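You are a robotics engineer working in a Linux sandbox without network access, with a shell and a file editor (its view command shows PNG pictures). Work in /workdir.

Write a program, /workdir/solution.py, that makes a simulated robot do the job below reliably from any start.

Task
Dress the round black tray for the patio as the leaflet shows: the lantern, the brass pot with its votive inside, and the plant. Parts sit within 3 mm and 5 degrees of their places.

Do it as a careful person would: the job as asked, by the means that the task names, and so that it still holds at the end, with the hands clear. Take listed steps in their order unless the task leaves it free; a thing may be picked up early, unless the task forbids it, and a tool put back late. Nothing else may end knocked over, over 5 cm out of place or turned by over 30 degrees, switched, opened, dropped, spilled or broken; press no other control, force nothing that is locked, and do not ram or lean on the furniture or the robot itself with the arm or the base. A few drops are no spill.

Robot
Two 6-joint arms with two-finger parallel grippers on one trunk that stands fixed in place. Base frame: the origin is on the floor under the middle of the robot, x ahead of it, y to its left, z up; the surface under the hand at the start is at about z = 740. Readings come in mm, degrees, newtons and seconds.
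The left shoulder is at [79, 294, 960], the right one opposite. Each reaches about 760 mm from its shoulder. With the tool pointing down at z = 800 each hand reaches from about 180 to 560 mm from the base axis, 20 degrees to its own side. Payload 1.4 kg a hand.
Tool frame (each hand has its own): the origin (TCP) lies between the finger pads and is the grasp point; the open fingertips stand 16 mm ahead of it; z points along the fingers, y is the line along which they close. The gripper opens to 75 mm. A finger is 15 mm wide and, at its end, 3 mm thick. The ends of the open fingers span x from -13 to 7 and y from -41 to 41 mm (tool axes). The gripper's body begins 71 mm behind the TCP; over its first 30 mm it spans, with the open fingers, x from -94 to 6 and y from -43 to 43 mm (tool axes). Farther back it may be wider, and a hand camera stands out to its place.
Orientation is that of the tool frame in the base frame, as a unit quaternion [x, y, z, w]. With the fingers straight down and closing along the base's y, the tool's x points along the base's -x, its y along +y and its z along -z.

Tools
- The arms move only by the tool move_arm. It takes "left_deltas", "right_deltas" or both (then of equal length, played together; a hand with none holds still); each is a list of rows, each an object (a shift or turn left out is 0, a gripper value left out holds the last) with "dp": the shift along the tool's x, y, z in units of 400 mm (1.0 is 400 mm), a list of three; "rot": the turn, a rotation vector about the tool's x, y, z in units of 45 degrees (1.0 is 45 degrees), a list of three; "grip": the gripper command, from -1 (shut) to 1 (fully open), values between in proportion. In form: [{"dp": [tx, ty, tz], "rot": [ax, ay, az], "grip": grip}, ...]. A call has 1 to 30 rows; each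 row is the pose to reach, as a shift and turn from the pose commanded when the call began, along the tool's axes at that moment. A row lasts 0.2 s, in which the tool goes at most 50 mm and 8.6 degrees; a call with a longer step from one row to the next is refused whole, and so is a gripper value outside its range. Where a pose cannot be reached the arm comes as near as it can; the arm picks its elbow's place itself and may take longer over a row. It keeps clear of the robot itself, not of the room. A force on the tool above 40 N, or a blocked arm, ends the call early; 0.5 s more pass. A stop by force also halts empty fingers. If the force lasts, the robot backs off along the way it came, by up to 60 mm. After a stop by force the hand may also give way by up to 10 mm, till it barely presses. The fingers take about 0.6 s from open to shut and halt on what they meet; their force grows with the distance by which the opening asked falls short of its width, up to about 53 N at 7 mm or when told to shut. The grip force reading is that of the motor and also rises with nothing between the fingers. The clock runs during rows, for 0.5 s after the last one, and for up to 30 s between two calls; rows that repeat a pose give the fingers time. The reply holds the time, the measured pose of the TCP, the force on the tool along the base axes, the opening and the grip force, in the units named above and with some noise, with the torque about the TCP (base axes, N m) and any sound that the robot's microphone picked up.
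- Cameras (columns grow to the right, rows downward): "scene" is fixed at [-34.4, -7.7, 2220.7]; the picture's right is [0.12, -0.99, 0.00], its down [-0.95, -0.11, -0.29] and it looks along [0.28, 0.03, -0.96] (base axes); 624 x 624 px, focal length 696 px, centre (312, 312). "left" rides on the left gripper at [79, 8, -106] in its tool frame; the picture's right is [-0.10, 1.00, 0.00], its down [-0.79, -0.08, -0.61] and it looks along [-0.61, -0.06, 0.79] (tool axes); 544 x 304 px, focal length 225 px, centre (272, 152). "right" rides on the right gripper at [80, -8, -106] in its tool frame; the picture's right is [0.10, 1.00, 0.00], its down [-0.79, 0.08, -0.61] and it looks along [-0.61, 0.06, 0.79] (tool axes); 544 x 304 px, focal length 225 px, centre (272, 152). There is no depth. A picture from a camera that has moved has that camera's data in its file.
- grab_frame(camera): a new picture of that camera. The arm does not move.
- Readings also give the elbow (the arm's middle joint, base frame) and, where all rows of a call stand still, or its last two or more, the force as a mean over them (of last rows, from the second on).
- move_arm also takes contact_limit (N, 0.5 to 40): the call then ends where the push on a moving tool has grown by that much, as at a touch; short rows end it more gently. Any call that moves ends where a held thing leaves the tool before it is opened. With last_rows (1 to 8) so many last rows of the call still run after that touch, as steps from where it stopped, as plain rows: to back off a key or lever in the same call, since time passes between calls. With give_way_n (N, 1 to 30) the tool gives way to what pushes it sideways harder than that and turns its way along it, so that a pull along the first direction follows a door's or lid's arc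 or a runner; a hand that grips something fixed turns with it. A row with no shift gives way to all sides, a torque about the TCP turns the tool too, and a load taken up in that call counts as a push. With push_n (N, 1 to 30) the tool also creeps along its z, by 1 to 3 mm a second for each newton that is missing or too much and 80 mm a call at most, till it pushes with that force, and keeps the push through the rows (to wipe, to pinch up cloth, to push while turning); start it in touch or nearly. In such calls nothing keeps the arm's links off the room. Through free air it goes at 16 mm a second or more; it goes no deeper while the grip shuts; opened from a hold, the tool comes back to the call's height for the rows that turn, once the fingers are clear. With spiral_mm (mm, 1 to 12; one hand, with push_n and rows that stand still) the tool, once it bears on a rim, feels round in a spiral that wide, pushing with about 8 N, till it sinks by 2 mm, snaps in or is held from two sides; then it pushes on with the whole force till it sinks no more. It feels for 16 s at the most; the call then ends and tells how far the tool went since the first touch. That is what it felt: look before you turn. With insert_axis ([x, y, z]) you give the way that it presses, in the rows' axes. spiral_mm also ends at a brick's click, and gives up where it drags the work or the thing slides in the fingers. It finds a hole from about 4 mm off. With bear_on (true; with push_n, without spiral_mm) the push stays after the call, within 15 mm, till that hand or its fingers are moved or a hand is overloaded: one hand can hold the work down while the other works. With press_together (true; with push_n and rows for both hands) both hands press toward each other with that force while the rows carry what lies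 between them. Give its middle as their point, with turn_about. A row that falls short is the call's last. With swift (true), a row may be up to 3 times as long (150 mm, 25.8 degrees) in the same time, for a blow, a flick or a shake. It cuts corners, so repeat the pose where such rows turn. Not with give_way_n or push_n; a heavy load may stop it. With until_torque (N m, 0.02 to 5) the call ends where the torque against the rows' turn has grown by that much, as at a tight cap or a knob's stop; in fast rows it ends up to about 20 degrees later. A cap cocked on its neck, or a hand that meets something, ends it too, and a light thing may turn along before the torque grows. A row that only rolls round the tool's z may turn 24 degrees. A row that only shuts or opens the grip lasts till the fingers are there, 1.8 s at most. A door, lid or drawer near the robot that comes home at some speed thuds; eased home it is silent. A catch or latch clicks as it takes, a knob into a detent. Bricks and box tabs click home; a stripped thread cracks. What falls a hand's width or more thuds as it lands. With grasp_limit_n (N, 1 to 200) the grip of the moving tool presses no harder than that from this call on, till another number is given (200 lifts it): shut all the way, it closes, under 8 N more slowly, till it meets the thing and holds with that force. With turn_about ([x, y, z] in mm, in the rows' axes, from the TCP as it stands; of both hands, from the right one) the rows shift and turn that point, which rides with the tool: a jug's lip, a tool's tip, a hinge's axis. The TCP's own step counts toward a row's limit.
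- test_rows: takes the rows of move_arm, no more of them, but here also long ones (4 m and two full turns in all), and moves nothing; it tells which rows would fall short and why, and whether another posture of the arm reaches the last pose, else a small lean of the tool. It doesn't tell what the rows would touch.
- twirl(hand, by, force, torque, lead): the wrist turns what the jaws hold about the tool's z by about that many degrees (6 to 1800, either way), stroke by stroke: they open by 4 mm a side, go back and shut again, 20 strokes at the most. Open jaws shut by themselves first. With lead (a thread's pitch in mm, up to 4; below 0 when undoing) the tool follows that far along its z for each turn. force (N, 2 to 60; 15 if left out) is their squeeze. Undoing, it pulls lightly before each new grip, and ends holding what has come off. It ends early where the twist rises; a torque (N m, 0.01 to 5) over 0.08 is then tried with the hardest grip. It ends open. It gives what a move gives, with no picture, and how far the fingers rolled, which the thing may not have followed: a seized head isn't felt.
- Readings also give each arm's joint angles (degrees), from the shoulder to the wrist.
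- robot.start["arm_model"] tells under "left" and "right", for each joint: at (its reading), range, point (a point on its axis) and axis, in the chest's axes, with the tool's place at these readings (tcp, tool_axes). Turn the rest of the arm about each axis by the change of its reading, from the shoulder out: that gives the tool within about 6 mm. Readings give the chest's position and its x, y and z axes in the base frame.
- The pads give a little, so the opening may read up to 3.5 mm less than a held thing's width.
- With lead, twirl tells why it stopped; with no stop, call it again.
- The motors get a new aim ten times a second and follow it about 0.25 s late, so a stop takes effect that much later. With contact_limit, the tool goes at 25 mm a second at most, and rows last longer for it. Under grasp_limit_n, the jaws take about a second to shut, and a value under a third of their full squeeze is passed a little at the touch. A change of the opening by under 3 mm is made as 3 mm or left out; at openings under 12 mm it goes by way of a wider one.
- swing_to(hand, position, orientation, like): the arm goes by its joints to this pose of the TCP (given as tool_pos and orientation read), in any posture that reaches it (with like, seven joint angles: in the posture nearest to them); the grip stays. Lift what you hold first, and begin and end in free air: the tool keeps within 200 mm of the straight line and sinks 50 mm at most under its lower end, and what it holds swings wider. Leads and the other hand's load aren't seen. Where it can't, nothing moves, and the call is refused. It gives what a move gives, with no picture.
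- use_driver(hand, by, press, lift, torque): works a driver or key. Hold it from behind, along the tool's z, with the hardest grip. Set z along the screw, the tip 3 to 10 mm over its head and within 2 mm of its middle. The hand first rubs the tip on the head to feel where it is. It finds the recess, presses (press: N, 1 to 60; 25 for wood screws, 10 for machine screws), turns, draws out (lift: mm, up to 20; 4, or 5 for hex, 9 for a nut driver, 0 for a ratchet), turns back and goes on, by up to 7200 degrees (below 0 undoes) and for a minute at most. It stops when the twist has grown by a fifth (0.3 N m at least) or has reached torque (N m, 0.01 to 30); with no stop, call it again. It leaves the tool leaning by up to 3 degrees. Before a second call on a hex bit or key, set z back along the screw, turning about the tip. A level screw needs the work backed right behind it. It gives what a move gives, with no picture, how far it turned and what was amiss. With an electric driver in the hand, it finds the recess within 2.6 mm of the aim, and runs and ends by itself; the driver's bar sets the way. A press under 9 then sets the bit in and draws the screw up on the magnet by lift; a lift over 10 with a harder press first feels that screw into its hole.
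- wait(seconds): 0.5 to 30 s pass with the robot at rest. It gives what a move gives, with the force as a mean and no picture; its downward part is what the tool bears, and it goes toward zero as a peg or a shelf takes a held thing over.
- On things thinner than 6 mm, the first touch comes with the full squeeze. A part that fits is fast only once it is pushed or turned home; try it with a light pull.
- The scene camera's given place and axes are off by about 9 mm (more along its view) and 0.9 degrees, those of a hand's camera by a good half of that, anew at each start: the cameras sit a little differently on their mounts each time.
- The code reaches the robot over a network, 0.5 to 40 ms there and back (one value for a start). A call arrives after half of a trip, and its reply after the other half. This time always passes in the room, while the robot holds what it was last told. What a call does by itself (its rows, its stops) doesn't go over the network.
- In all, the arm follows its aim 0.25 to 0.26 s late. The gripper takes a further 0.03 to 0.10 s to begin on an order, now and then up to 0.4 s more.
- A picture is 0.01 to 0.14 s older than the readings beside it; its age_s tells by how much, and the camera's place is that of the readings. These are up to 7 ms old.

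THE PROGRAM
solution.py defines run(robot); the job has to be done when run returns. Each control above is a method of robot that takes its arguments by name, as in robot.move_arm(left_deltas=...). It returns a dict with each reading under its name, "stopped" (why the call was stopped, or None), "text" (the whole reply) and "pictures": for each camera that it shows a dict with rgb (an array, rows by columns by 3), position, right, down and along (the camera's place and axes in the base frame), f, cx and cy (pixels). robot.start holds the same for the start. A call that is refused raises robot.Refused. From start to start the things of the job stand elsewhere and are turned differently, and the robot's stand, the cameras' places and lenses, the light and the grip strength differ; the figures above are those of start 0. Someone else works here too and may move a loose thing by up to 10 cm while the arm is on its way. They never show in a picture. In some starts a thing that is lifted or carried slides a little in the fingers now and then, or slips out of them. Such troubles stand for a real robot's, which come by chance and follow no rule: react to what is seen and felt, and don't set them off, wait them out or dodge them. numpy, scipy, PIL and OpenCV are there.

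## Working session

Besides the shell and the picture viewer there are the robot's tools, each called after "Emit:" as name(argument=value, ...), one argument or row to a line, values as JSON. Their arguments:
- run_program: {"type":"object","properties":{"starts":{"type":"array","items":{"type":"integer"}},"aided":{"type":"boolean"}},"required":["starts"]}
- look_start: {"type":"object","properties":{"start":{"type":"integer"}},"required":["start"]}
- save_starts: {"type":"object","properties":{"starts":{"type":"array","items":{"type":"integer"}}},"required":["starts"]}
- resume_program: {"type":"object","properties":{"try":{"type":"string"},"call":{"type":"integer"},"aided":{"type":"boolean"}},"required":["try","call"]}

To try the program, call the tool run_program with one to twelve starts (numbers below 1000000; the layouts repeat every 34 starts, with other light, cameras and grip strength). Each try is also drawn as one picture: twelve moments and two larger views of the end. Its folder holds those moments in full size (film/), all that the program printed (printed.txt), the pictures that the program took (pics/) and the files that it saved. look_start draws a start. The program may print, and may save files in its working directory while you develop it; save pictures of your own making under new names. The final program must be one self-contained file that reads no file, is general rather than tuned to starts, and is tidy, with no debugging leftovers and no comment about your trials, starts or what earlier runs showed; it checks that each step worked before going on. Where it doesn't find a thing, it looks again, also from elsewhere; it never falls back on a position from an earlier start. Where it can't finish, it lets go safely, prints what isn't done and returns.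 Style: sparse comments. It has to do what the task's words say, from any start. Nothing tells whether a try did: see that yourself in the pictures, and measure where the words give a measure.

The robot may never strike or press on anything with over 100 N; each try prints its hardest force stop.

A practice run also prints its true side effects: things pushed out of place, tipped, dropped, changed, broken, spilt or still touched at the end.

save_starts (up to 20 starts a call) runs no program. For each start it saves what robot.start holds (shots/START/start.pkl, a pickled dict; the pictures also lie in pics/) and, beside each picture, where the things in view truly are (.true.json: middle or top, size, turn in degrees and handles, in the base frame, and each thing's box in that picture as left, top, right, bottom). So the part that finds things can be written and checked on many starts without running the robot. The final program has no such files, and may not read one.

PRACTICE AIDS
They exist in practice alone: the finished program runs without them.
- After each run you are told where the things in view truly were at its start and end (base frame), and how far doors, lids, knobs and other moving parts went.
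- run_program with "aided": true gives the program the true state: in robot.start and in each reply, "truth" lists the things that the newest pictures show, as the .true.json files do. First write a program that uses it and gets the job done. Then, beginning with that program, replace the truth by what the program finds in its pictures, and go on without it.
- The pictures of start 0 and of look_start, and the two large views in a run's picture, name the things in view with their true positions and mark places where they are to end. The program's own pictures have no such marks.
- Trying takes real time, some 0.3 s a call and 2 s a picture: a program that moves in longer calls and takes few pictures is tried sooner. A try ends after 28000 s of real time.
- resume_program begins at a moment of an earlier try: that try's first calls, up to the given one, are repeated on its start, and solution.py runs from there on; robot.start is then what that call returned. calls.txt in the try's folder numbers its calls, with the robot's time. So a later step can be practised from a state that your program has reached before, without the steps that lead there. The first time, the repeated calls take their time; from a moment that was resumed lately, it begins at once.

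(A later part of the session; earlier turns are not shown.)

```bash
cd /workdir; ls; wc -l src/*; cat t58.py
```

```text
build.py
dev
e1.py
e2.py
ed.py
lg.sh
pics
rp.py
runs
shots
solution.py
src
start0
t1.py
t10.py
t11.py
t12.py
t13.py
t14.py
t15.py
t16.py
t17.py
t18.py
t19.py
t2.py
t20.py
t21.py
t22.py
t23.py
t24.py
t25.py
t26.py
t27.py
t3.py
t30.py
t31.py
t32.py
t4.py
t40.py
t41.py
t42.py
t43.py
t44.py
t45.py
t46.py
t47.py
t48.py
t5.py
t50.py
t51.py
t52.py
t53.py
t54.py
t55.py
t56.py
t57.py
t58.py
t6.py
t7.py
t8.py
t9.py
tab.py
tmp
tools_m.py
   195 src/a_geom.py
   182 src/b_shapes.py
   231 src/c_arm.py
   235 src/d_vision.py
   332 src/e_scene.py
   186 src/f_plan.py
   276 src/g_hands.py
   128 src/h_sprigs.py
   300 src/i_job.py
  2065 total
# replay exploration, peak memory
import sys,resource,time;sys.path.insert(0,'/workdir/dev')
import build;build.dev()
from prog import *
import harness as H
DBG.level=0;DBG.draw=False
def rss(): return resource.getrusage(0).ru_maxrss//1024
print('import',rss())
import pickle,os
f='tmp/short_log.pkl'
if not os.path.exists(f):
    pickle.dump(pickle.load(open('runs/022_start103/log.pkl','rb'))[:70],open(f,'wb'));sys.exit()
log=pickle.load(open(f,'rb'))
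class R:
    class Refused(Exception): pass
    start=log[0][2];k=0
    def __getattr__(s,n):
        def f(**k):
            s.k+=1;assert log[s.k][0]==n;r=dict(log[s.k][2])
            r['pictures']={c:dict(p,rgb=cv2.imdecode(p['png'],1)) for c,p in r.get('pictures',{}).items()};return r
        return f
r=R();job=Job(r);t=time.time()
for name in('find','find_sprigs','sweep'):
    def wrap_(fn,name=name):
        def g(*a,**k):
            x=fn(*a,**k);print(name,getattr(a[0],'name',''),r.k,rss(),round(time.time()-t,1));return x
        return g
    setattr(job,name,wrap_(getattr(job,name)))
job.explore()
```

```bash
cd /workdir; timeout 550 python t58.py 2>&1 | tail -20
```

```text
import 109
find tray 3 159 1.1
sweep left 17 172 1.9
sweep right 35 192 3.0
find leaflet 35 192 6.4
find planter 35 255 8.5
find sleeve 35 255 10.5
find pot 35 255 12.4
find lantern base 35 255 15.1
find lantern lid 35 255 17.6
find pot lid 35 255 19.2
find candle 35 255 21.2
find votive 35 255 22.5
find block 35 255 28.4
find_sprigs  50 261 32.8
```

```bash
cd /workdir; cat src/a_geom.py src/b_shapes.py src/c_arm.py
```

```text
"""Dress the patio tray as its leaflet shows.

Both arms calibrate themselves from their hand cameras while they work: one Kalman filter holds
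the arms' errors and the poses of all parts, and is fed by the parts' outlines in the pictures.
Lengths are in mm, angles in radians, poses are 4 x 4 matrices.
"""
import functools
import itertools

import cv2
import numpy as np
from scipy.linalg import block_diag
from scipy.spatial.transform import Rotation

RAD = np.pi / 180
TABLE = 740.
X, Y, Z = 0, 1, 2
norm = np.linalg.norm


class Trouble(Exception):
    """A step did not work out."""


# ---------------------------------------------------------------- poses

def spin(axis, angle):
    angle = np.asarray(angle, float)
    i, j = (axis + 1) % 3, (axis + 2) % 3
    T = np.tile(np.eye(4), angle.shape + (1, 1))
    T[..., i, i] = T[..., j, j] = np.cos(angle)
    T[..., j, i] = np.sin(angle)
    T[..., i, j] = -T[..., j, i]
    return T


def shift(x=0., y=0., z=0.):
    p = np.stack(np.broadcast_arrays(x, y, z), -1)
    T = np.tile(np.eye(4), p.shape[:-1] + (1, 1))
    T[..., :3, 3] = p
    return T


def pose(R, p):
    T = np.tile(np.eye(4), np.broadcast_shapes(np.shape(R)[:-2], np.shape(p)[:-1]) + (1, 1))
    T[..., :3, :3], T[..., :3, 3] = R, p
    return T


def inverse(T):
    R = T[..., :3, :3].swapaxes(-1, -2)
    return pose(R, -(R @ T[..., :3, 3:])[..., 0])


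def carry(T, points):
    return points @ T[..., :3, :3].swapaxes(-1, -2) + T[..., None, :3, 3]


def turn(vector):
    return Rotation.from_rotvec(vector).as_matrix()


def nudged(T, step):
    """T shifted and turned about its own origin, along its parent's axes."""
    step = np.asarray(step, float)
    return pose(turn(step[..., 3:]) @ T[..., :3, :3], T[..., :3, 3] + step[..., :3])


def gap(A, B):
    """The step that nudges B to A."""
    R = A[:3, :3] @ B[:3, :3].T
    return np.r_[A[:3, 3] - B[:3, 3], Rotation.from_matrix(R).as_rotvec()]


def along(axis, origin):
    """A pose whose z is this axis, with its y level."""
    return shift(*origin) @ spin(Z, np.arctan2(axis[Y], axis[X])) @ spin(Y, np.arccos(np.clip(axis[Z], -1, 1)))


def lever(offset):
    """Maps a step about one point to the same step about a point this far from it."""
    M = np.eye(6)
    M[:3, 3:] = np.cross(np.eye(3), offset).T
    return M


def both(R):
    return block_diag(R[:3, :3], R[:3, :3])


def unit(v):
    return v / np.maximum(norm(v, axis=-1, keepdims=True), 1e-9)


def wrap(angle, period=2 * np.pi):
    return (angle + period / 2) % period - period / 2


def sigmas(mm, degrees):
    return np.r_[np.broadcast_to(mm, 3), np.broadcast_to(degrees, 3) * RAD]


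def grid(*axes):
    return [a.ravel() for a in np.meshgrid(*axes, indexing='ij')]


# ---------------------------------------------------------------- kinematics

OFFSET, UPPER, FORE, WRIST, CRANK = 20., 264., 252.24, 74., 13.76 * RAD
TCP = np.array([44., 0., 166.3])
LOW = np.array([-130, -84, 7, -85.5, -85.5, -115]) * RAD
HIGH = np.array([130, 114, 171, 85.5, 85.5, 115]) * RAD


def chain(shoulder, q):
    """The tool's pose, and a point on and the axis of each joint."""
    swing = spin(Z, q[..., 0])
    out, side, up = (swing[..., :3, k] for k in range(3))
    pitch = q[..., 1] + q[..., 2] + q[..., 3]
    points = [shoulder + 0 * out, shoulder + OFFSET * out]
    for length, a in ((UPPER, q[..., 1]), (FORE, q[..., 1] + q[..., 2] - CRANK), (WRIST, pitch)):
        points.append(points[-1] + length * (out * np.sin(a)[..., None] + up * np.cos(a)[..., None]))
    link = swing @ spin(Y, pitch)
    T = link @ spin(X, -q[..., 4]) @ spin(Z, q[..., 5])
    T[..., :3, 3] = points[-1] + T[..., :3, :3] @ TCP
    axes = [up, side, side, side, -link[..., :3, 0], T[..., :3, 2]]
    return T, np.stack(points + points[-1:], -2), np.stack(axes, -2)


def joints_for(shoulder, T):
    """Joint angles for tool poses; NaN where they are too far."""
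    w = T[..., :3, 3] - T[..., :3, :3] @ TCP - shoulder
    swing = np.arctan2(w[..., Y], w[..., X])
    M = spin(Z, -swing) @ T
    pitch = np.arctan2(M[..., 0, 2], M[..., 2, 2]) % (2 * np.pi)
    u = np.hypot(w[..., X], w[..., Y]) - OFFSET - WRIST * np.sin(pitch)
    v = w[..., Z] - WRIST * np.cos(pitch)
    c = (u * u + v * v - UPPER ** 2 - FORE ** 2) / (2 * UPPER * FORE)
    bend = np.arccos(np.where(abs(c) <= 1, c, np.nan))
    lift = np.arctan2(u, v) - np.arctan2(FORE * np.sin(bend), UPPER + FORE * c)
    return np.stack([swing, lift, bend + CRANK, pitch - lift - bend - CRANK,
                     np.arcsin(np.clip(M[..., 1, 2], -1, 1)), np.arctan2(M[..., 1, 0], M[..., 1, 1])], -1)


def within(q, spare=0.):
    return ((q > LOW + spare) & (q < HIGH - spare) & (q[..., 2:3] > 24 * RAD + spare)).all(-1)


def load_lever(points, axes, spot):
    """Torque at each joint (N m) from one kilogram at this spot."""
    return (np.cross(spot[..., None, :] - points, [0, 0, -9.8e-3]) * axes).sum(-1)


def own_weight(points, axes):
    p = [points[..., k, :] for k in range(5)]
    lumps = ((1.2, (p[1] + p[2]) / 2, 2), (1., (p[2] + p[3]) / 2, 3), (.5, p[3], 3), (.9, p[4] + 60 * axes[..., 5, :], 5))
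    return sum(kg * load_lever(points, axes, spot) * (np.arange(6) < last) for kg, spot, last in lumps)


class Belief:
    """The joint covariance of all that is estimated. Each owner takes its corrections by nudge()."""

    def __init__(self):
        self.P = np.zeros((0, 0))
        self.owners = []

    def add(self, owner, sigma):
        self.owners.append(owner)
        self.P = block_diag(self.P, np.diag(np.square(sigma)))
        return np.arange(len(self.P) - len(sigma), len(self.P))

    def reset(self, index, sigma):
        self.P[index] = self.P[:, index] = 0
        self.loosen(index, sigma)

    def loosen(self, index, sigma):
        self.P[index, index] += np.square(sigma)

    def remap(self, index, J):
        self.P[index] = J @ self.P
        self.P[:, index] = self.P @ J.T

    def fuse(self, measure, H):
        """measure() gives what is still unexplained and its Jacobian; H is its information."""
        total = np.zeros(len(self.P))
        for _ in range(3):
            left, J = measure()
            PJ = self.P @ J.T
            gain = PJ @ np.linalg.solve(np.eye(len(H)) + H @ J @ PJ, H)
            step = gain @ (left + J @ total) - total
            total += step
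            for owner in self.owners:
                owner.nudge(step[owner.index])
        self.P -= gain @ PJ.T
        self.P = (self.P + self.P.T) / 2


# ---------------------------------------------------------------- shapes

FOCAL, CENTRE, WIDTH, HEIGHT = 224.7, np.array([271.5, 151.5]), 544, 304
TINTS = np.float32([[1, -.5, -.5], [-1, -.5, -.7], [.5, -.5, 1], [.15, 0, 1], [0, 1, -.6], [0, -1, .1], [0, 0, 0]])
PALE, DARK, BRASS, GOLD, PINK, GREEN, ANY = range(7)
ALL, NEAR, FAR = 0, 1, -1
IN, OUT, EITHER = 1, -1, 0


class Shape:
    """A profile, revolved about z or drawn out along y, and the edges that show in a picture.

    rings: radius, height, tint, the side that has the tint, the arc that shows[, centre x, y].
    walls: radius and height at both ends, tint. lines: two ends, tint; the tint lies to the left.
    fades: a tint that is lost in the hand's shadow. give: how far it may be brushed.
    """
    PAD, CELL = 40., .5

    def __init__(self, profile, rings=(), walls=(), lines=(), depth=None, paint=(), kg=0., tip=False, give=0., fades=None):
        self.profile = np.array(profile, float)
        self.rings, self.walls, self.lines, self.depth, self.paint, self.kg = rings, walls, lines, depth, paint, kg
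        self.tip, self.give, self.fades = tip, give, fades
        self.radius, self.height = abs(self.profile[:, 0]).max(), self.profile[:, 1].max()
        self.span = np.sqrt(self.radius ** 2 + self.height ** 2 / 4 + (depth or 0) ** 2 / 4)
        self.corner = np.array([-self.radius, 0]) - self.PAD
        cells = ((np.array([self.radius, self.height]) + self.PAD - self.corner) / self.CELL).astype(int)
        solid = np.zeros(cells[::-1] + 1, np.uint8)
        for side in (1,) if depth else (1, -1):
            cv2.fillPoly(solid, [np.int32(np.round((self.profile * [side, 1] - self.corner) / self.CELL))], 1)
        self.field = (cv2.distanceTransform(1 - solid, cv2.DIST_L2, 5)
                      - cv2.distanceTransform(solid, cv2.DIST_L2, 5) + solid) * self.CELL
        if depth:
            self.skin = np.array([(x, y, z) for x, z in subdivide(self.profile, 40) for y in np.linspace(-depth / 2, depth / 2, 15)])
        else:
            hull = cv2.convexHull(np.float32(np.vstack([self.profile, self.profile * [0, 1]])))[:, 0]
            rim = subdivide(self.profile if self.profile[1, 0] < 5 else np.vstack([hull, hull[:1]]), 22)
            self.skin = np.vstack([circle(r, z, np.linspace(0, 2 * np.pi, int(r / 3) + 4)[1:]) for r, z in rim if r > 2])

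    def distance(self, p):
        across = p[..., X] if self.depth else np.hypot(p[..., X], p[..., Y])
        u, v = (across - self.corner[0]) / self.CELL + .5, (p[..., Z] - self.corner[1]) / self.CELL + .5
        i, j = np.clip(u, 0, self.field.shape[1] - 1), np.clip(v, 0, self.field.shape[0] - 1)
        d = self.field[j.astype(int), i.astype(int)] + .7 * self.CELL * np.maximum(abs(u - i), abs(v - j))
        return np.maximum(d, abs(p[..., Y]) - self.depth / 2) if self.depth else d

    def edges(self, T, plain=False):
        """Points, directions, tints and sides of the edges that face a camera; T is the pose it sees."""
        eye = inverse(T)[:3, 3]
        bearing, rows = np.arctan2(eye[Y], eye[X]), []

        def count(length, middle, most):
            return int(np.clip(length * FOCAL / norm(eye - middle) / 3, 4, most))

        def add(points, way, tint, side):
            rows.append(np.c_[points, way + 0 * points, np.tile([tint, side], (len(points), 1))])

        for r, z, tint, side, arc, *centre in self.rings:
            if plain and centre:
                continue
            middle = np.r_[centre or (0, 0), z]
            a = bearing + np.linspace(0, 2 * np.pi, max(10, count(2 * np.pi * r, middle, 140)), endpoint=False)
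            out = circle(1, 0, a)
            sight = unit(eye - middle - r * out)
            keep = (sight[:, Z] > .2) & (arc * (sight * out).sum(1) >= 0)
            add((middle + r * out)[keep], np.cross([0, 0, 1], out[keep]), tint, side)
        for r0, z0, r1, z1, tint in self.walls:
            aside = np.hypot(eye[X], eye[Y])
            if aside > 1.5 * max(r0, r1):
                length = np.hypot(r1 - r0, z1 - z0) * aside / norm(eye - [0, 0, z1])
                f = np.linspace(0, 1, count(length, [0, 0, z1], 30))[:, None]
                for side in (1, -1):
                    a = bearing + side * np.arccos(r0 / aside)
                    ends = circle(r0, z0, a), circle(r1, z1, a)
                    add(ends[0] + f * (ends[1] - ends[0]), side * unit(ends[1] - ends[0]), tint, IN)
                if self.tip:
                    across = circle(1, 0, bearing + np.pi / 2)
                    down, a = np.cross(across, unit(eye)), np.linspace(-1.1, 1.1, 6)[:, None]
                    down *= -np.sign(down[Z])
                    add([0, 0, r0] + r0 * (down * np.cos(a) + across * np.sin(a)), across * np.cos(a) - down * np.sin(a), tint, IN)
        for a, b, tint in self.lines:
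            a, b = np.array(a, float), np.array(b, float)
            n = count(norm(b - a), (a + b) / 2, 40)
            add(a + (np.arange(n)[:, None] + .5) / n * (b - a), unit(b - a), tint, IN)
        return np.vstack(rows)

    def sketch(self, round_one):
        """A few of the edges, as seen from above and, for a round shape, from the side of its x."""
        eye = np.array([200., 0, 400] if round_one else [0, 0, 500.])
        edges = self.edges(shift(*-eye), True)
        edges = edges[~self.hides(edges[:, :3], eye, 2., -.8)]
        return edges[::len(edges) // 40 + 1]

    def hides(self, points, eye, start, skin):
        """Which of these points, given in its own frame, it hides from the eye."""
        sight = unit(eye - points)
        middle = [0, 0, self.height / 2] - points
        nearest = (middle * sight).sum(1)
        hidden = (norm(middle - nearest[:, None] * sight, axis=1) < self.span) & (nearest > -self.span)
        if hidden.any():
            t = np.maximum(nearest[hidden] - self.span, start)[:, None] + np.arange(0, 2 * self.span, max(1.5, 2 * skin))
            inside = self.distance(points[hidden, None] + sight[hidden, None] * t[..., None]) < skin
            hidden[hidden] = (inside & (t < norm(eye - points[hidden], axis=1)[:, None])).any(1)
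        return hidden


def circle(r, z, a):
    return np.stack([r * np.cos(a), r * np.sin(a), z + 0 * a], -1)


def subdivide(points, step):
    points = np.asarray(points, float)
    parts = [np.linspace(a, b, int(norm(b - a) / step) + 1, endpoint=False) for a, b in zip(points, points[1:])]
    return np.vstack(parts + [points[-1:]])


def outline(corners, tint):
    return [(a, b, tint) for a, b in zip(corners, corners[1:])]


HOLES = circle(34.6, 78.1, (45 + 90 * np.arange(4)) * RAD)
SOCKETS = circle(56.6, 40., (45 + 90 * np.arange(4)) * RAD)
FINGER = np.array([[-42, 0, -37.9], [-16.7, 0, 1.6], [-4.5, 0, 15.4], [5.7, 0, 15.3], [7.2, 2.1, 14.1],
                   [9.3, 5.7, -15.4], [12.5, 18.1, -53.8], [17.4, 15.1, -63.2]])
OPEN = 75.

SHAPES = {
    'tray': Shape(
        [(0, 0), (159.5, 0), (161, 19.5), (157.5, 19.5), (156, 6), (0, 6)],
        [(160.7, 18, DARK, IN, FAR), (159, 3.5, DARK, IN, NEAR), (155, 8.3, PALE, IN, FAR)],
        paint=[(130, 6, 'black'), (60, 6, 'black')]),
    'lantern base': Shape(
        [(0, 0), (56, 0), (59.5, 4), (59.5, 15.5), (55.3, 15.5), (55.3, 7), (28.2, 7), (28.2, 27.5), (24, 27.5), (24, 7), (0, 7)],
        [(59.25, 15.3, PALE, IN, ALL), (55.15, 14.7, PALE, OUT, FAR), (28.2, 27.3, PALE, IN, ALL), (24, 27, PALE, OUT, ALL)],
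        paint=[(52, 10, 'white'), (35, 10, 'white'), (4, 20, 'white')], kg=.17),
    'candle': Shape(
        [(0, 0), (23, 0), (23, 79.5), (4, 78), (3, 90), (0, 90)],
        [(22.4, 79.5, PALE, IN, FAR), (22.9, 1.3, PALE, IN, NEAR)], [(23, 6, 23, 76, PALE)],
        paint=[(14, 79, 'cream'), (14, 40, 'cream'), (14, 5, 'cream')], kg=.08, fades=PALE),
    'sleeve': Shape(
        [(48.2, 0), (54, 0), (54, 149.5), (48.2, 149.5), (48.2, 0)],
        [(54.1, 149.2, PALE, IN, ALL), (48.2, 149.4, PALE, OUT, ALL), (53.8, .9, PALE, IN, NEAR)], [(54, 5, 54, 145, PALE)],
        paint=[(51, 149, 'white')], kg=.36),
    'lantern lid': Shape(
        [(0, 0), (47, 0), (47, 6), (55, 6), (55, 10.5), (41, 15), (40, 21), (9, 25), (11, 27), (11, 42.5), (0, 42.5)],
        [(55.3, 10.2, PALE, IN, ALL), (40.1, 20.7, PALE, IN, NEAR), (41.2, 16.8, PALE, OUT, NEAR),
         (11.4, 41, PALE, OUT, FAR), (10.9, 26.3, PALE, OUT, NEAR)],
        paint=[(48, 12, 'white'), (30, 22, 'white'), (5, 42, 'black')], kg=.13),
    'pot': Shape(
        [(0, 0), (42, 0), (52, 16), (52.5, 61.5), (48.6, 61.5), (48.6, 20), (41, 4.5), (23, 4.5), (23, 12), (21, 12), (21, 4.5), (0, 4.5)],
        [(52.3, 61.3, BRASS, IN, ALL), (48.6, 61.3, BRASS, OUT, ALL), (41.4, 5, BRASS, IN, FAR),
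         (22.1, 12, BRASS, OUT, FAR), (20.4, 5.6, BRASS, IN, FAR)],
        paint=[(46, 60, 'brass'), (25, 30, 'brass')], kg=.2),
    'votive': Shape(
        [(0, 0), (20, 0), (20, 43.5), (17.5, 43.5), (17.5, 37), (0, 37)],
        [(19.8, 43, PINK, IN, FAR), (17.8, 37.3, GREEN, IN, FAR), (17.6, 43, GREEN, IN, NEAR), (19.5, .8, PINK, IN, NEAR)],
        [(20, 4, 20, 40, PINK)], paint=[(18.5, 42, 'pink'), (7, 40, 'cream')], kg=.05, fades=PINK),
    'pot lid': Shape(
        [(0, 0), (47.5, 0), (47.5, 5), (52.3, 5), (52.3, 9.5), (30, 21), (5, 27), (8, 31), (8, 44), (0, 44.5)],
        [(52.1, 9.5, GOLD, IN, ALL), (6.7, 42.5, BRASS, IN, ALL)],
        paint=[(45, 12, 'brass'), (22, 22, 'brass')], kg=.1),
    'planter': Shape(
        [(0, 0), (53, 0), (56.3, 97), (51.1, 97), (51.1, 77.5), (0, 77.5)],
        [(56.6, 96.7, PALE, IN, ALL), (51.1, 96.6, PALE, OUT, ALL)]
        + [(r, z, PALE, side, ALL, x, y) for x, y, z in HOLES for r, side in ((7.05, IN), (4.05, OUT))],
        paint=[(53.8, 97, 'white'), (12, 80, 'moss')], kg=.4),
    'sprig': Shape(
        [(0, 0), (3.5, 2), (3.5, 62), (17, 72), (22, 90), (22, 118), (12, 136), (0, 138)],
        walls=[(3.5, 5, 3.5, 55, GREEN)], kg=.02, tip=True, give=4),
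    'block': Shape(
        [(-55, 0), (55, 0), (55, 40), (-55, 40)], depth=110,
        lines=outline([(55, 55, 40), (-55, 55, 40), (-55, -55, 40), (55, -55, 40), (55, 55, 40)], PALE),
        rings=[(4.3, z, PALE, OUT, ALL, x, y) for x, y, z in SOCKETS],
        paint=[(48, 40, 'white'), (20, 40, 'white')]),
    'leaflet': Shape(
        [(0, 0), (193, 0), (193, 2), (6, 2), (48, 80), (134, 110), (134, 265)], depth=420,
        lines=outline([(80, 210, 158), (0, 210, 1), (0, -210, 1), (80, -210, 158)], PALE)),
    'hand': Shape(
        [(0, 0), (9, 0), (9, 9)],
        lines=outline((FINGER + [0, OPEN / 2, 0])[::-1], DARK) + outline((FINGER + [0, OPEN / 2, 0]) * [1, -1, 1], DARK)),
}


# ---------------------------------------------------------------- arms

MOUNTS = {'left': (-28.441, -31.367, 91.766), 'right': (-30.581, -27.72, 81.083)}
ZERO, WOBBLE, LASH, FLEX, FOOT, LENS = (slice(6 * k, 6 * k + 6) for k in range(6))
WOBBLE_SIZE = np.array([.06, .06, .07, .12, .12, .1]) * RAD
STIFFNESS = np.array([80., 80, 80, 10, 10, 10])
FINGER_CUTS = ((16, -4.5, 6, 2.5), (9, -10, 7.5, 3), (1, -17, 8, 3.8), (-8, -23, 9, 5), (-17, -29, 9.5, 6.3),
               (-28, -36, 10.5, 10), (-40, -48, 11.5, 14), (-52, -68, 12.5, 18), (-62, -94, 14, 18))
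FINGER_DOTS = np.array([(x, y, z) for z, back, front, thick in FINGER_CUTS
                        for x in np.linspace(back, front, int((front - back) / 22) + 2) for y in (0, thick)])
BODY_BALLS = np.array([(x, y, -76, 15) for x in (-76, -44, -8) for y in (-30, 0, 30)]
                      + [(-44, 0, z, 33) for z in (-100, -130, -160, -185)] + [(-80, 0, -100, 16)]
                      + [(x, 0, -118, 10) for x in (5, 25, 45, 62)] + [(85, 0, -115, 26)], float)


def hand_dots(opening):
    finger = FINGER_DOTS + [0, opening / 2, 0]
    return np.vstack([BODY_BALLS[:, :3], finger, finger * [1, -1, 1]])


class Friction:
    """Learns how far each joint's command has to lead the joint."""

    def __init__(self):
        self.x = np.r_[np.zeros(6), .33, .45, .3, 1, 1, 1, 0, -.03, -.04, 0, -.5, 0, 0, .125, .16, .35, .1, 0, 0]
        self.P = np.diag(np.r_[[.12] * 6, .08, [.15] * 5, 0, .02, .02, .2, .3, 0, 0, .025, .025, .2, .2, 0, 0] ** 2)

    @staticmethod
    def terms(way, torque, per_kg):
        diagonal = [np.eye(6) * v[..., None] for v in (1 + 0 * way, way, torque, way * abs(torque))]
        return np.concatenate(diagonal + [-(per_kg / STIFFNESS / RAD)[..., None]], -1)

    def expect_load(self, kg):
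        self.x[-1] = kg
        self.P[-1] = self.P[:, -1] = 0
        self.P[-1, -1] = (kg / 4) ** 2

    def learn(self, terms, lead, travel):
        self.P[:6, :6] += np.diag(np.full(6, .02 ** 2 + .07 ** 2 * min(travel, 1)))
        noise = .17 ** 2 + (lead - terms @ self.x) ** 2 / 6
        gain = self.P @ terms.T @ np.linalg.inv(terms @ self.P @ terms.T + np.diag(noise))
        self.x += gain @ (lead - terms @ self.x)
        self.P -= gain @ terms @ self.P


class Arm:
    """One arm: where it truly is, and moves that make up for its friction."""

    def __init__(self, job, name):
        self.job, self.name, self.side = job, name, 1 if name == 'left' else -1
        self.shoulder = np.array([60., 300. * self.side, 960.])
        self.error = np.zeros(36)
        self.error[LASH] = np.array([-.17, -.07, -.03, -.07, -.09, -.08]) * RAD
        self.error[FLEX] = np.array([0, .07, .05, .7, 1., 0]) * RAD
        self.error[FOOT] = sigmas((9, 0, -3), (0, -1, 0))
        self.index = job.belief.add(self, np.r_[
            np.array([.8, .8, .8, 2.5, 1.5, 1.5]) * RAD, WOBBLE_SIZE, np.full(6, .05 * RAD),
            np.array([0, .06, .08, .3, .4, 0]) * RAD, sigmas((7, 2, 3), (.4, .6, 0)), sigmas((4.5, 3, 6), .45)])
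        start = job.robot.start
        self.q = self.command = self.reading(start)
        self.width, self.opening = start[name + '_width'], OPEN
        camera = np.r_[start['pictures'][name]['position'], 1]
        self.mount = pose(turn(np.array(MOUNTS[name]) * RAD), (inverse(chain(self.shoulder, self.q)[0]) @ camera)[:3])
        self.lash = np.zeros(6)
        self.friction = Friction()
        self.held = self.hold = None
        self.hand_looks = 0

    def nudge(self, step):
        self.error += step

    def reading(self, reply):
        a, s = reply[self.name + '_joint angles'], -self.side
        q = np.array([s * a[0], a[1], a[3], a[4], s * (90 - a[5]), s * a[6]]) * RAD
        T, points, axes = chain(self.shoulder, q)
        J = np.cross(axes, T[:3, 3] - points).T
        return q + J.T @ np.linalg.solve(J @ J.T + 30 ** 2 * 20 * np.eye(3), reply[self.name + '_tool_pos'] - T[:3, 3])

    def torques(self, q):
        T, points, axes = chain(self.shoulder, q)
        spot = self.held.T @ [0, 0, self.held.shape.height / 2, 1] if self.held else np.array([0, 0, 0, 1.])
        per_kg = load_lever(points, axes, (T @ spot)[..., :3])
        return own_weight(points, axes) + (self.held.shape.kg if self.held else 0) * per_kg, per_kg

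    def slack(self, q, lash):
        e = self.error
        return e[ZERO] + e[WOBBLE] + e[LASH] * lash + e[FLEX] * self.torques(q)[0]

    def footing(self):
        return nudged(shift(*self.shoulder), self.error[FOOT]) @ shift(*-self.shoulder)

    def links(self, q, lash=0.):
        T, points, axes = chain(self.shoulder, q + self.slack(q, lash))
        foot = self.footing()
        return foot @ T, carry(foot, points), axes @ foot[:3, :3].T

    def balls(self, q, opening):
        """Centres and radii of balls that cover the links and the hand, and the tool's pose."""
        T, points, axes = self.links(q)
        links = [points[..., k, :] * (1 - f) + points[..., k + 1, :] * f
                 for k, steps in ((1, (.45, .7)), (2, (0, .2, .4, .6, .8)), (3, (0,))) for f in steps]
        links.append(points[..., 4, :] + 55 * axes[..., 4, :])
        radii = np.r_[np.full(len(links) - 1, 46.), 38, BODY_BALLS[:, 3], np.zeros(2 * len(FINGER_DOTS))]
        return np.concatenate([np.stack(links, -2), carry(T, hand_dots(opening))], -2), radii, T

    def tool(self):
        return self.links(self.q, self.lash)[0]

    def lens(self):
        return nudged(self.mount, self.error[LENS])

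    def camera(self):
        return self.tool() @ self.lens()

    def solve(self, T, lash=0.):
        """The readings at which the tool truly has these poses."""
        bent = joints_for(self.shoulder, inverse(self.footing()) @ T)
        return bent - self.slack(bent - self.slack(bent, lash), lash)

    def jacobian(self, spot, with_lens=False):
        """How a spot that rides on the tool, or on the camera, depends on all estimates."""
        T, points, axes = self.links(self.q, self.lash)
        joints = np.c_[np.cross(axes, spot - points), axes].T
        lens = lever(spot - (T @ self.lens())[:3, 3]) @ both(T) * with_lens
        J = np.zeros((6, len(self.job.belief.P)))
        J[:, self.index] = np.hstack([joints, joints, joints * self.lash, joints * self.torques(self.q)[0],
                                      lever(spot - points[0]), lens])
        return J

    def moved(self, q, via=()):
        """Follows the play in the joints to a new reading, and lets the local calibration fade."""
        for step in np.diff([self.q, *via, q], axis=0):
            self.lash = np.clip(self.lash + step / (.2 * RAD), -1, 1)
        keep = np.exp(-norm(q - self.q) / (35 * RAD))
        P, index = self.job.belief.P, self.index[WOBBLE]
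        P[index] *= keep
        P[:, index] *= keep
        self.job.belief.loosen(index, WOBBLE_SIZE * np.sqrt(1 - keep ** 2))
        self.error[WOBBLE] *= keep
        self.q = q

    def send(self, commands, opening=None, **limits):
        """Plays joint commands, one to a row. False if the robot cut them short."""
        if opening is not None:
            self.opening = opening
        commands = np.clip(commands, LOW - 2.2 * RAD, HIGH + 2.2 * RAD)
        for first in range(0, len(commands), 30):
            part = commands[first:first + 30]
            steps = inverse(chain(self.shoulder, self.command)[0]) @ chain(self.shoulder, part)[0]
            turns = Rotation.from_matrix(steps[:, :3, :3]).as_rotvec() / (45 * RAD)
            rows = [{'dp': (T[:3, 3] / 400).tolist(), 'rot': w.tolist(), 'grip': 2 * self.opening / OPEN - 1}
                    for T, w in zip(steps, turns)]
            try:
                self.reply = self.job.robot.move_arm(**{self.name + '_deltas': rows}, **limits)
            except self.job.robot.Refused as refusal:
                raise Trouble(f'a move of the {self.name} arm was refused') from refusal
            self.command, self.width = part[-1], self.reply[self.name + '_width']
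            short = any('out of reach' in key for key in self.reply)
            if short or self.reply['stopped']:
                dbg('CUT', self.name, self.reply['stopped'], [k for k in self.reply if 'reach' in k])
                for arm in self.job.arms if self.reply['stopped'] else [self]:
                    arm.command = arm.reading(self.reply)
                return False
        return True

    def play(self, path, opening=None, touching=False, hold=1):
        """Follows joint readings, one to a row, with the commands leading by the friction."""
        path = np.vstack([self.q, path])
        steps = np.diff(path, axis=0)
        way = np.sign(steps) * (abs(steps).sum(0) > .08 * RAD)
        way = np.vstack([way[:1], way])
        for k in range(1, len(way)):
            way[k] = np.where(abs(steps[k - 1]) > .003 * RAD, way[k], way[k - 1])
        commands = path + Friction.terms(way, *self.torques(path)) @ self.friction.x * RAD
        rows = [self.command]
        for u in commands:
            size = gap(*chain(self.shoulder, np.array([u, rows[-1]]))[0])
            n = int(max(norm(size[:3]) / 46, norm(size[3:]) / (8 * RAD))) + 1
            rows.extend(np.linspace(rows[-1], u, n + 1)[1:])
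        done = self.send(rows[1:] + rows[-1:] * hold, opening)
        q = self.reading(self.reply)
        run = np.where(np.logical_and.accumulate((way[1:] == way[-1])[::-1])[::-1], steps, 0).sum(0)
        ran = way[-1] * (run + q - path[-1]) > .15 * RAD
        self.moved(q, [q - run - q + path[-1]] if done and len(steps) > 1 and (abs(run - steps.sum(0)) > .1 * RAD).any() else ())
        if not done:
            raise Trouble(f'the {self.name} arm was stopped')
        if not touching:
            terms = Friction.terms(way[-1], *self.torques(q))
            self.friction.learn(terms[ran], (self.command - q)[ran] / RAD, norm(path[-1] - path[0]))
        dbg('play', self.name[0], len(rows), 'q', q / RAD, 'err', (q - path[-1]) / RAD, 'way', way[-1].astype(int), level=2)

    def travel(self, legs, speed=40., opening=None, touching=False):
        """Runs along legs of closely spaced joint readings, easing in and out of each."""
        path = []
        for leg in legs:
            T = chain(self.shoulder, leg)[0]
            length = np.maximum(norm(np.diff(T[:, :3, 3], axis=0), axis=1), norm(np.diff(leg, axis=0), axis=1) * 330)
            way = np.r_[0, np.cumsum(length + 1e-9)]
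            pace = np.minimum(np.arange(int(way[-1] / speed) + 3) + 1, 3.)
            f = np.cumsum(np.minimum(pace, pace[::-1]))
            path.append(np.column_stack([np.interp(f / f[-1] * way[-1], way, joint) for joint in leg.T]))
        self.play(np.vstack(path), opening, touching)

    def glide(self, goal, speed=2.5, touching=False):
        """A slow straight move that ends as exactly at a tool pose as the joints allow."""
        start, end = self.tool(), self.solve(goal, self.lash)
        end = self.solve(goal, np.clip(self.lash + (end - self.q) / (.2 * RAD), -1, 1))
        step = gap(goal, start)
        f = np.linspace(0, 1, int(np.clip(max(norm(step[:3]), 200 * norm(step[3:])) / speed, 3, 26)) + 1)[:, None]
        path = self.solve(nudged(start, f * step))
        if not np.isfinite(path).all() or not within(end, -2 * RAD):
            raise Trouble(f'the {self.name} arm cannot reach that far')
        self.play((path + (1 - f) * (self.q - path[0]) + f * (end - path[-1]))[1:], touching=touching)

    def grips(self):
        return self.hold.least < self.width < self.hold.width + 9

    def grip(self, opening, newtons=200):
        """Sets the fingers, with the joints relaxed to the middle of their friction."""
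        rest = self.q + Friction.terms(np.zeros(6), *self.torques(self.q)) @ self.friction.x * RAD
        done = self.send(np.linspace(self.command, rest, 3)[[1, 2, 2, 2, 2, 2]], opening, grasp_limit_n=newtons)
        for _ in range(8 * (opening == 0)):
            before = self.width
            done = done and self.send(np.array([rest] * 3))
            if before - self.width < .4:
                break
        self.moved(self.reading(self.reply))
        if not done:
            raise Trouble(f'the {self.name} hand was stopped')
```

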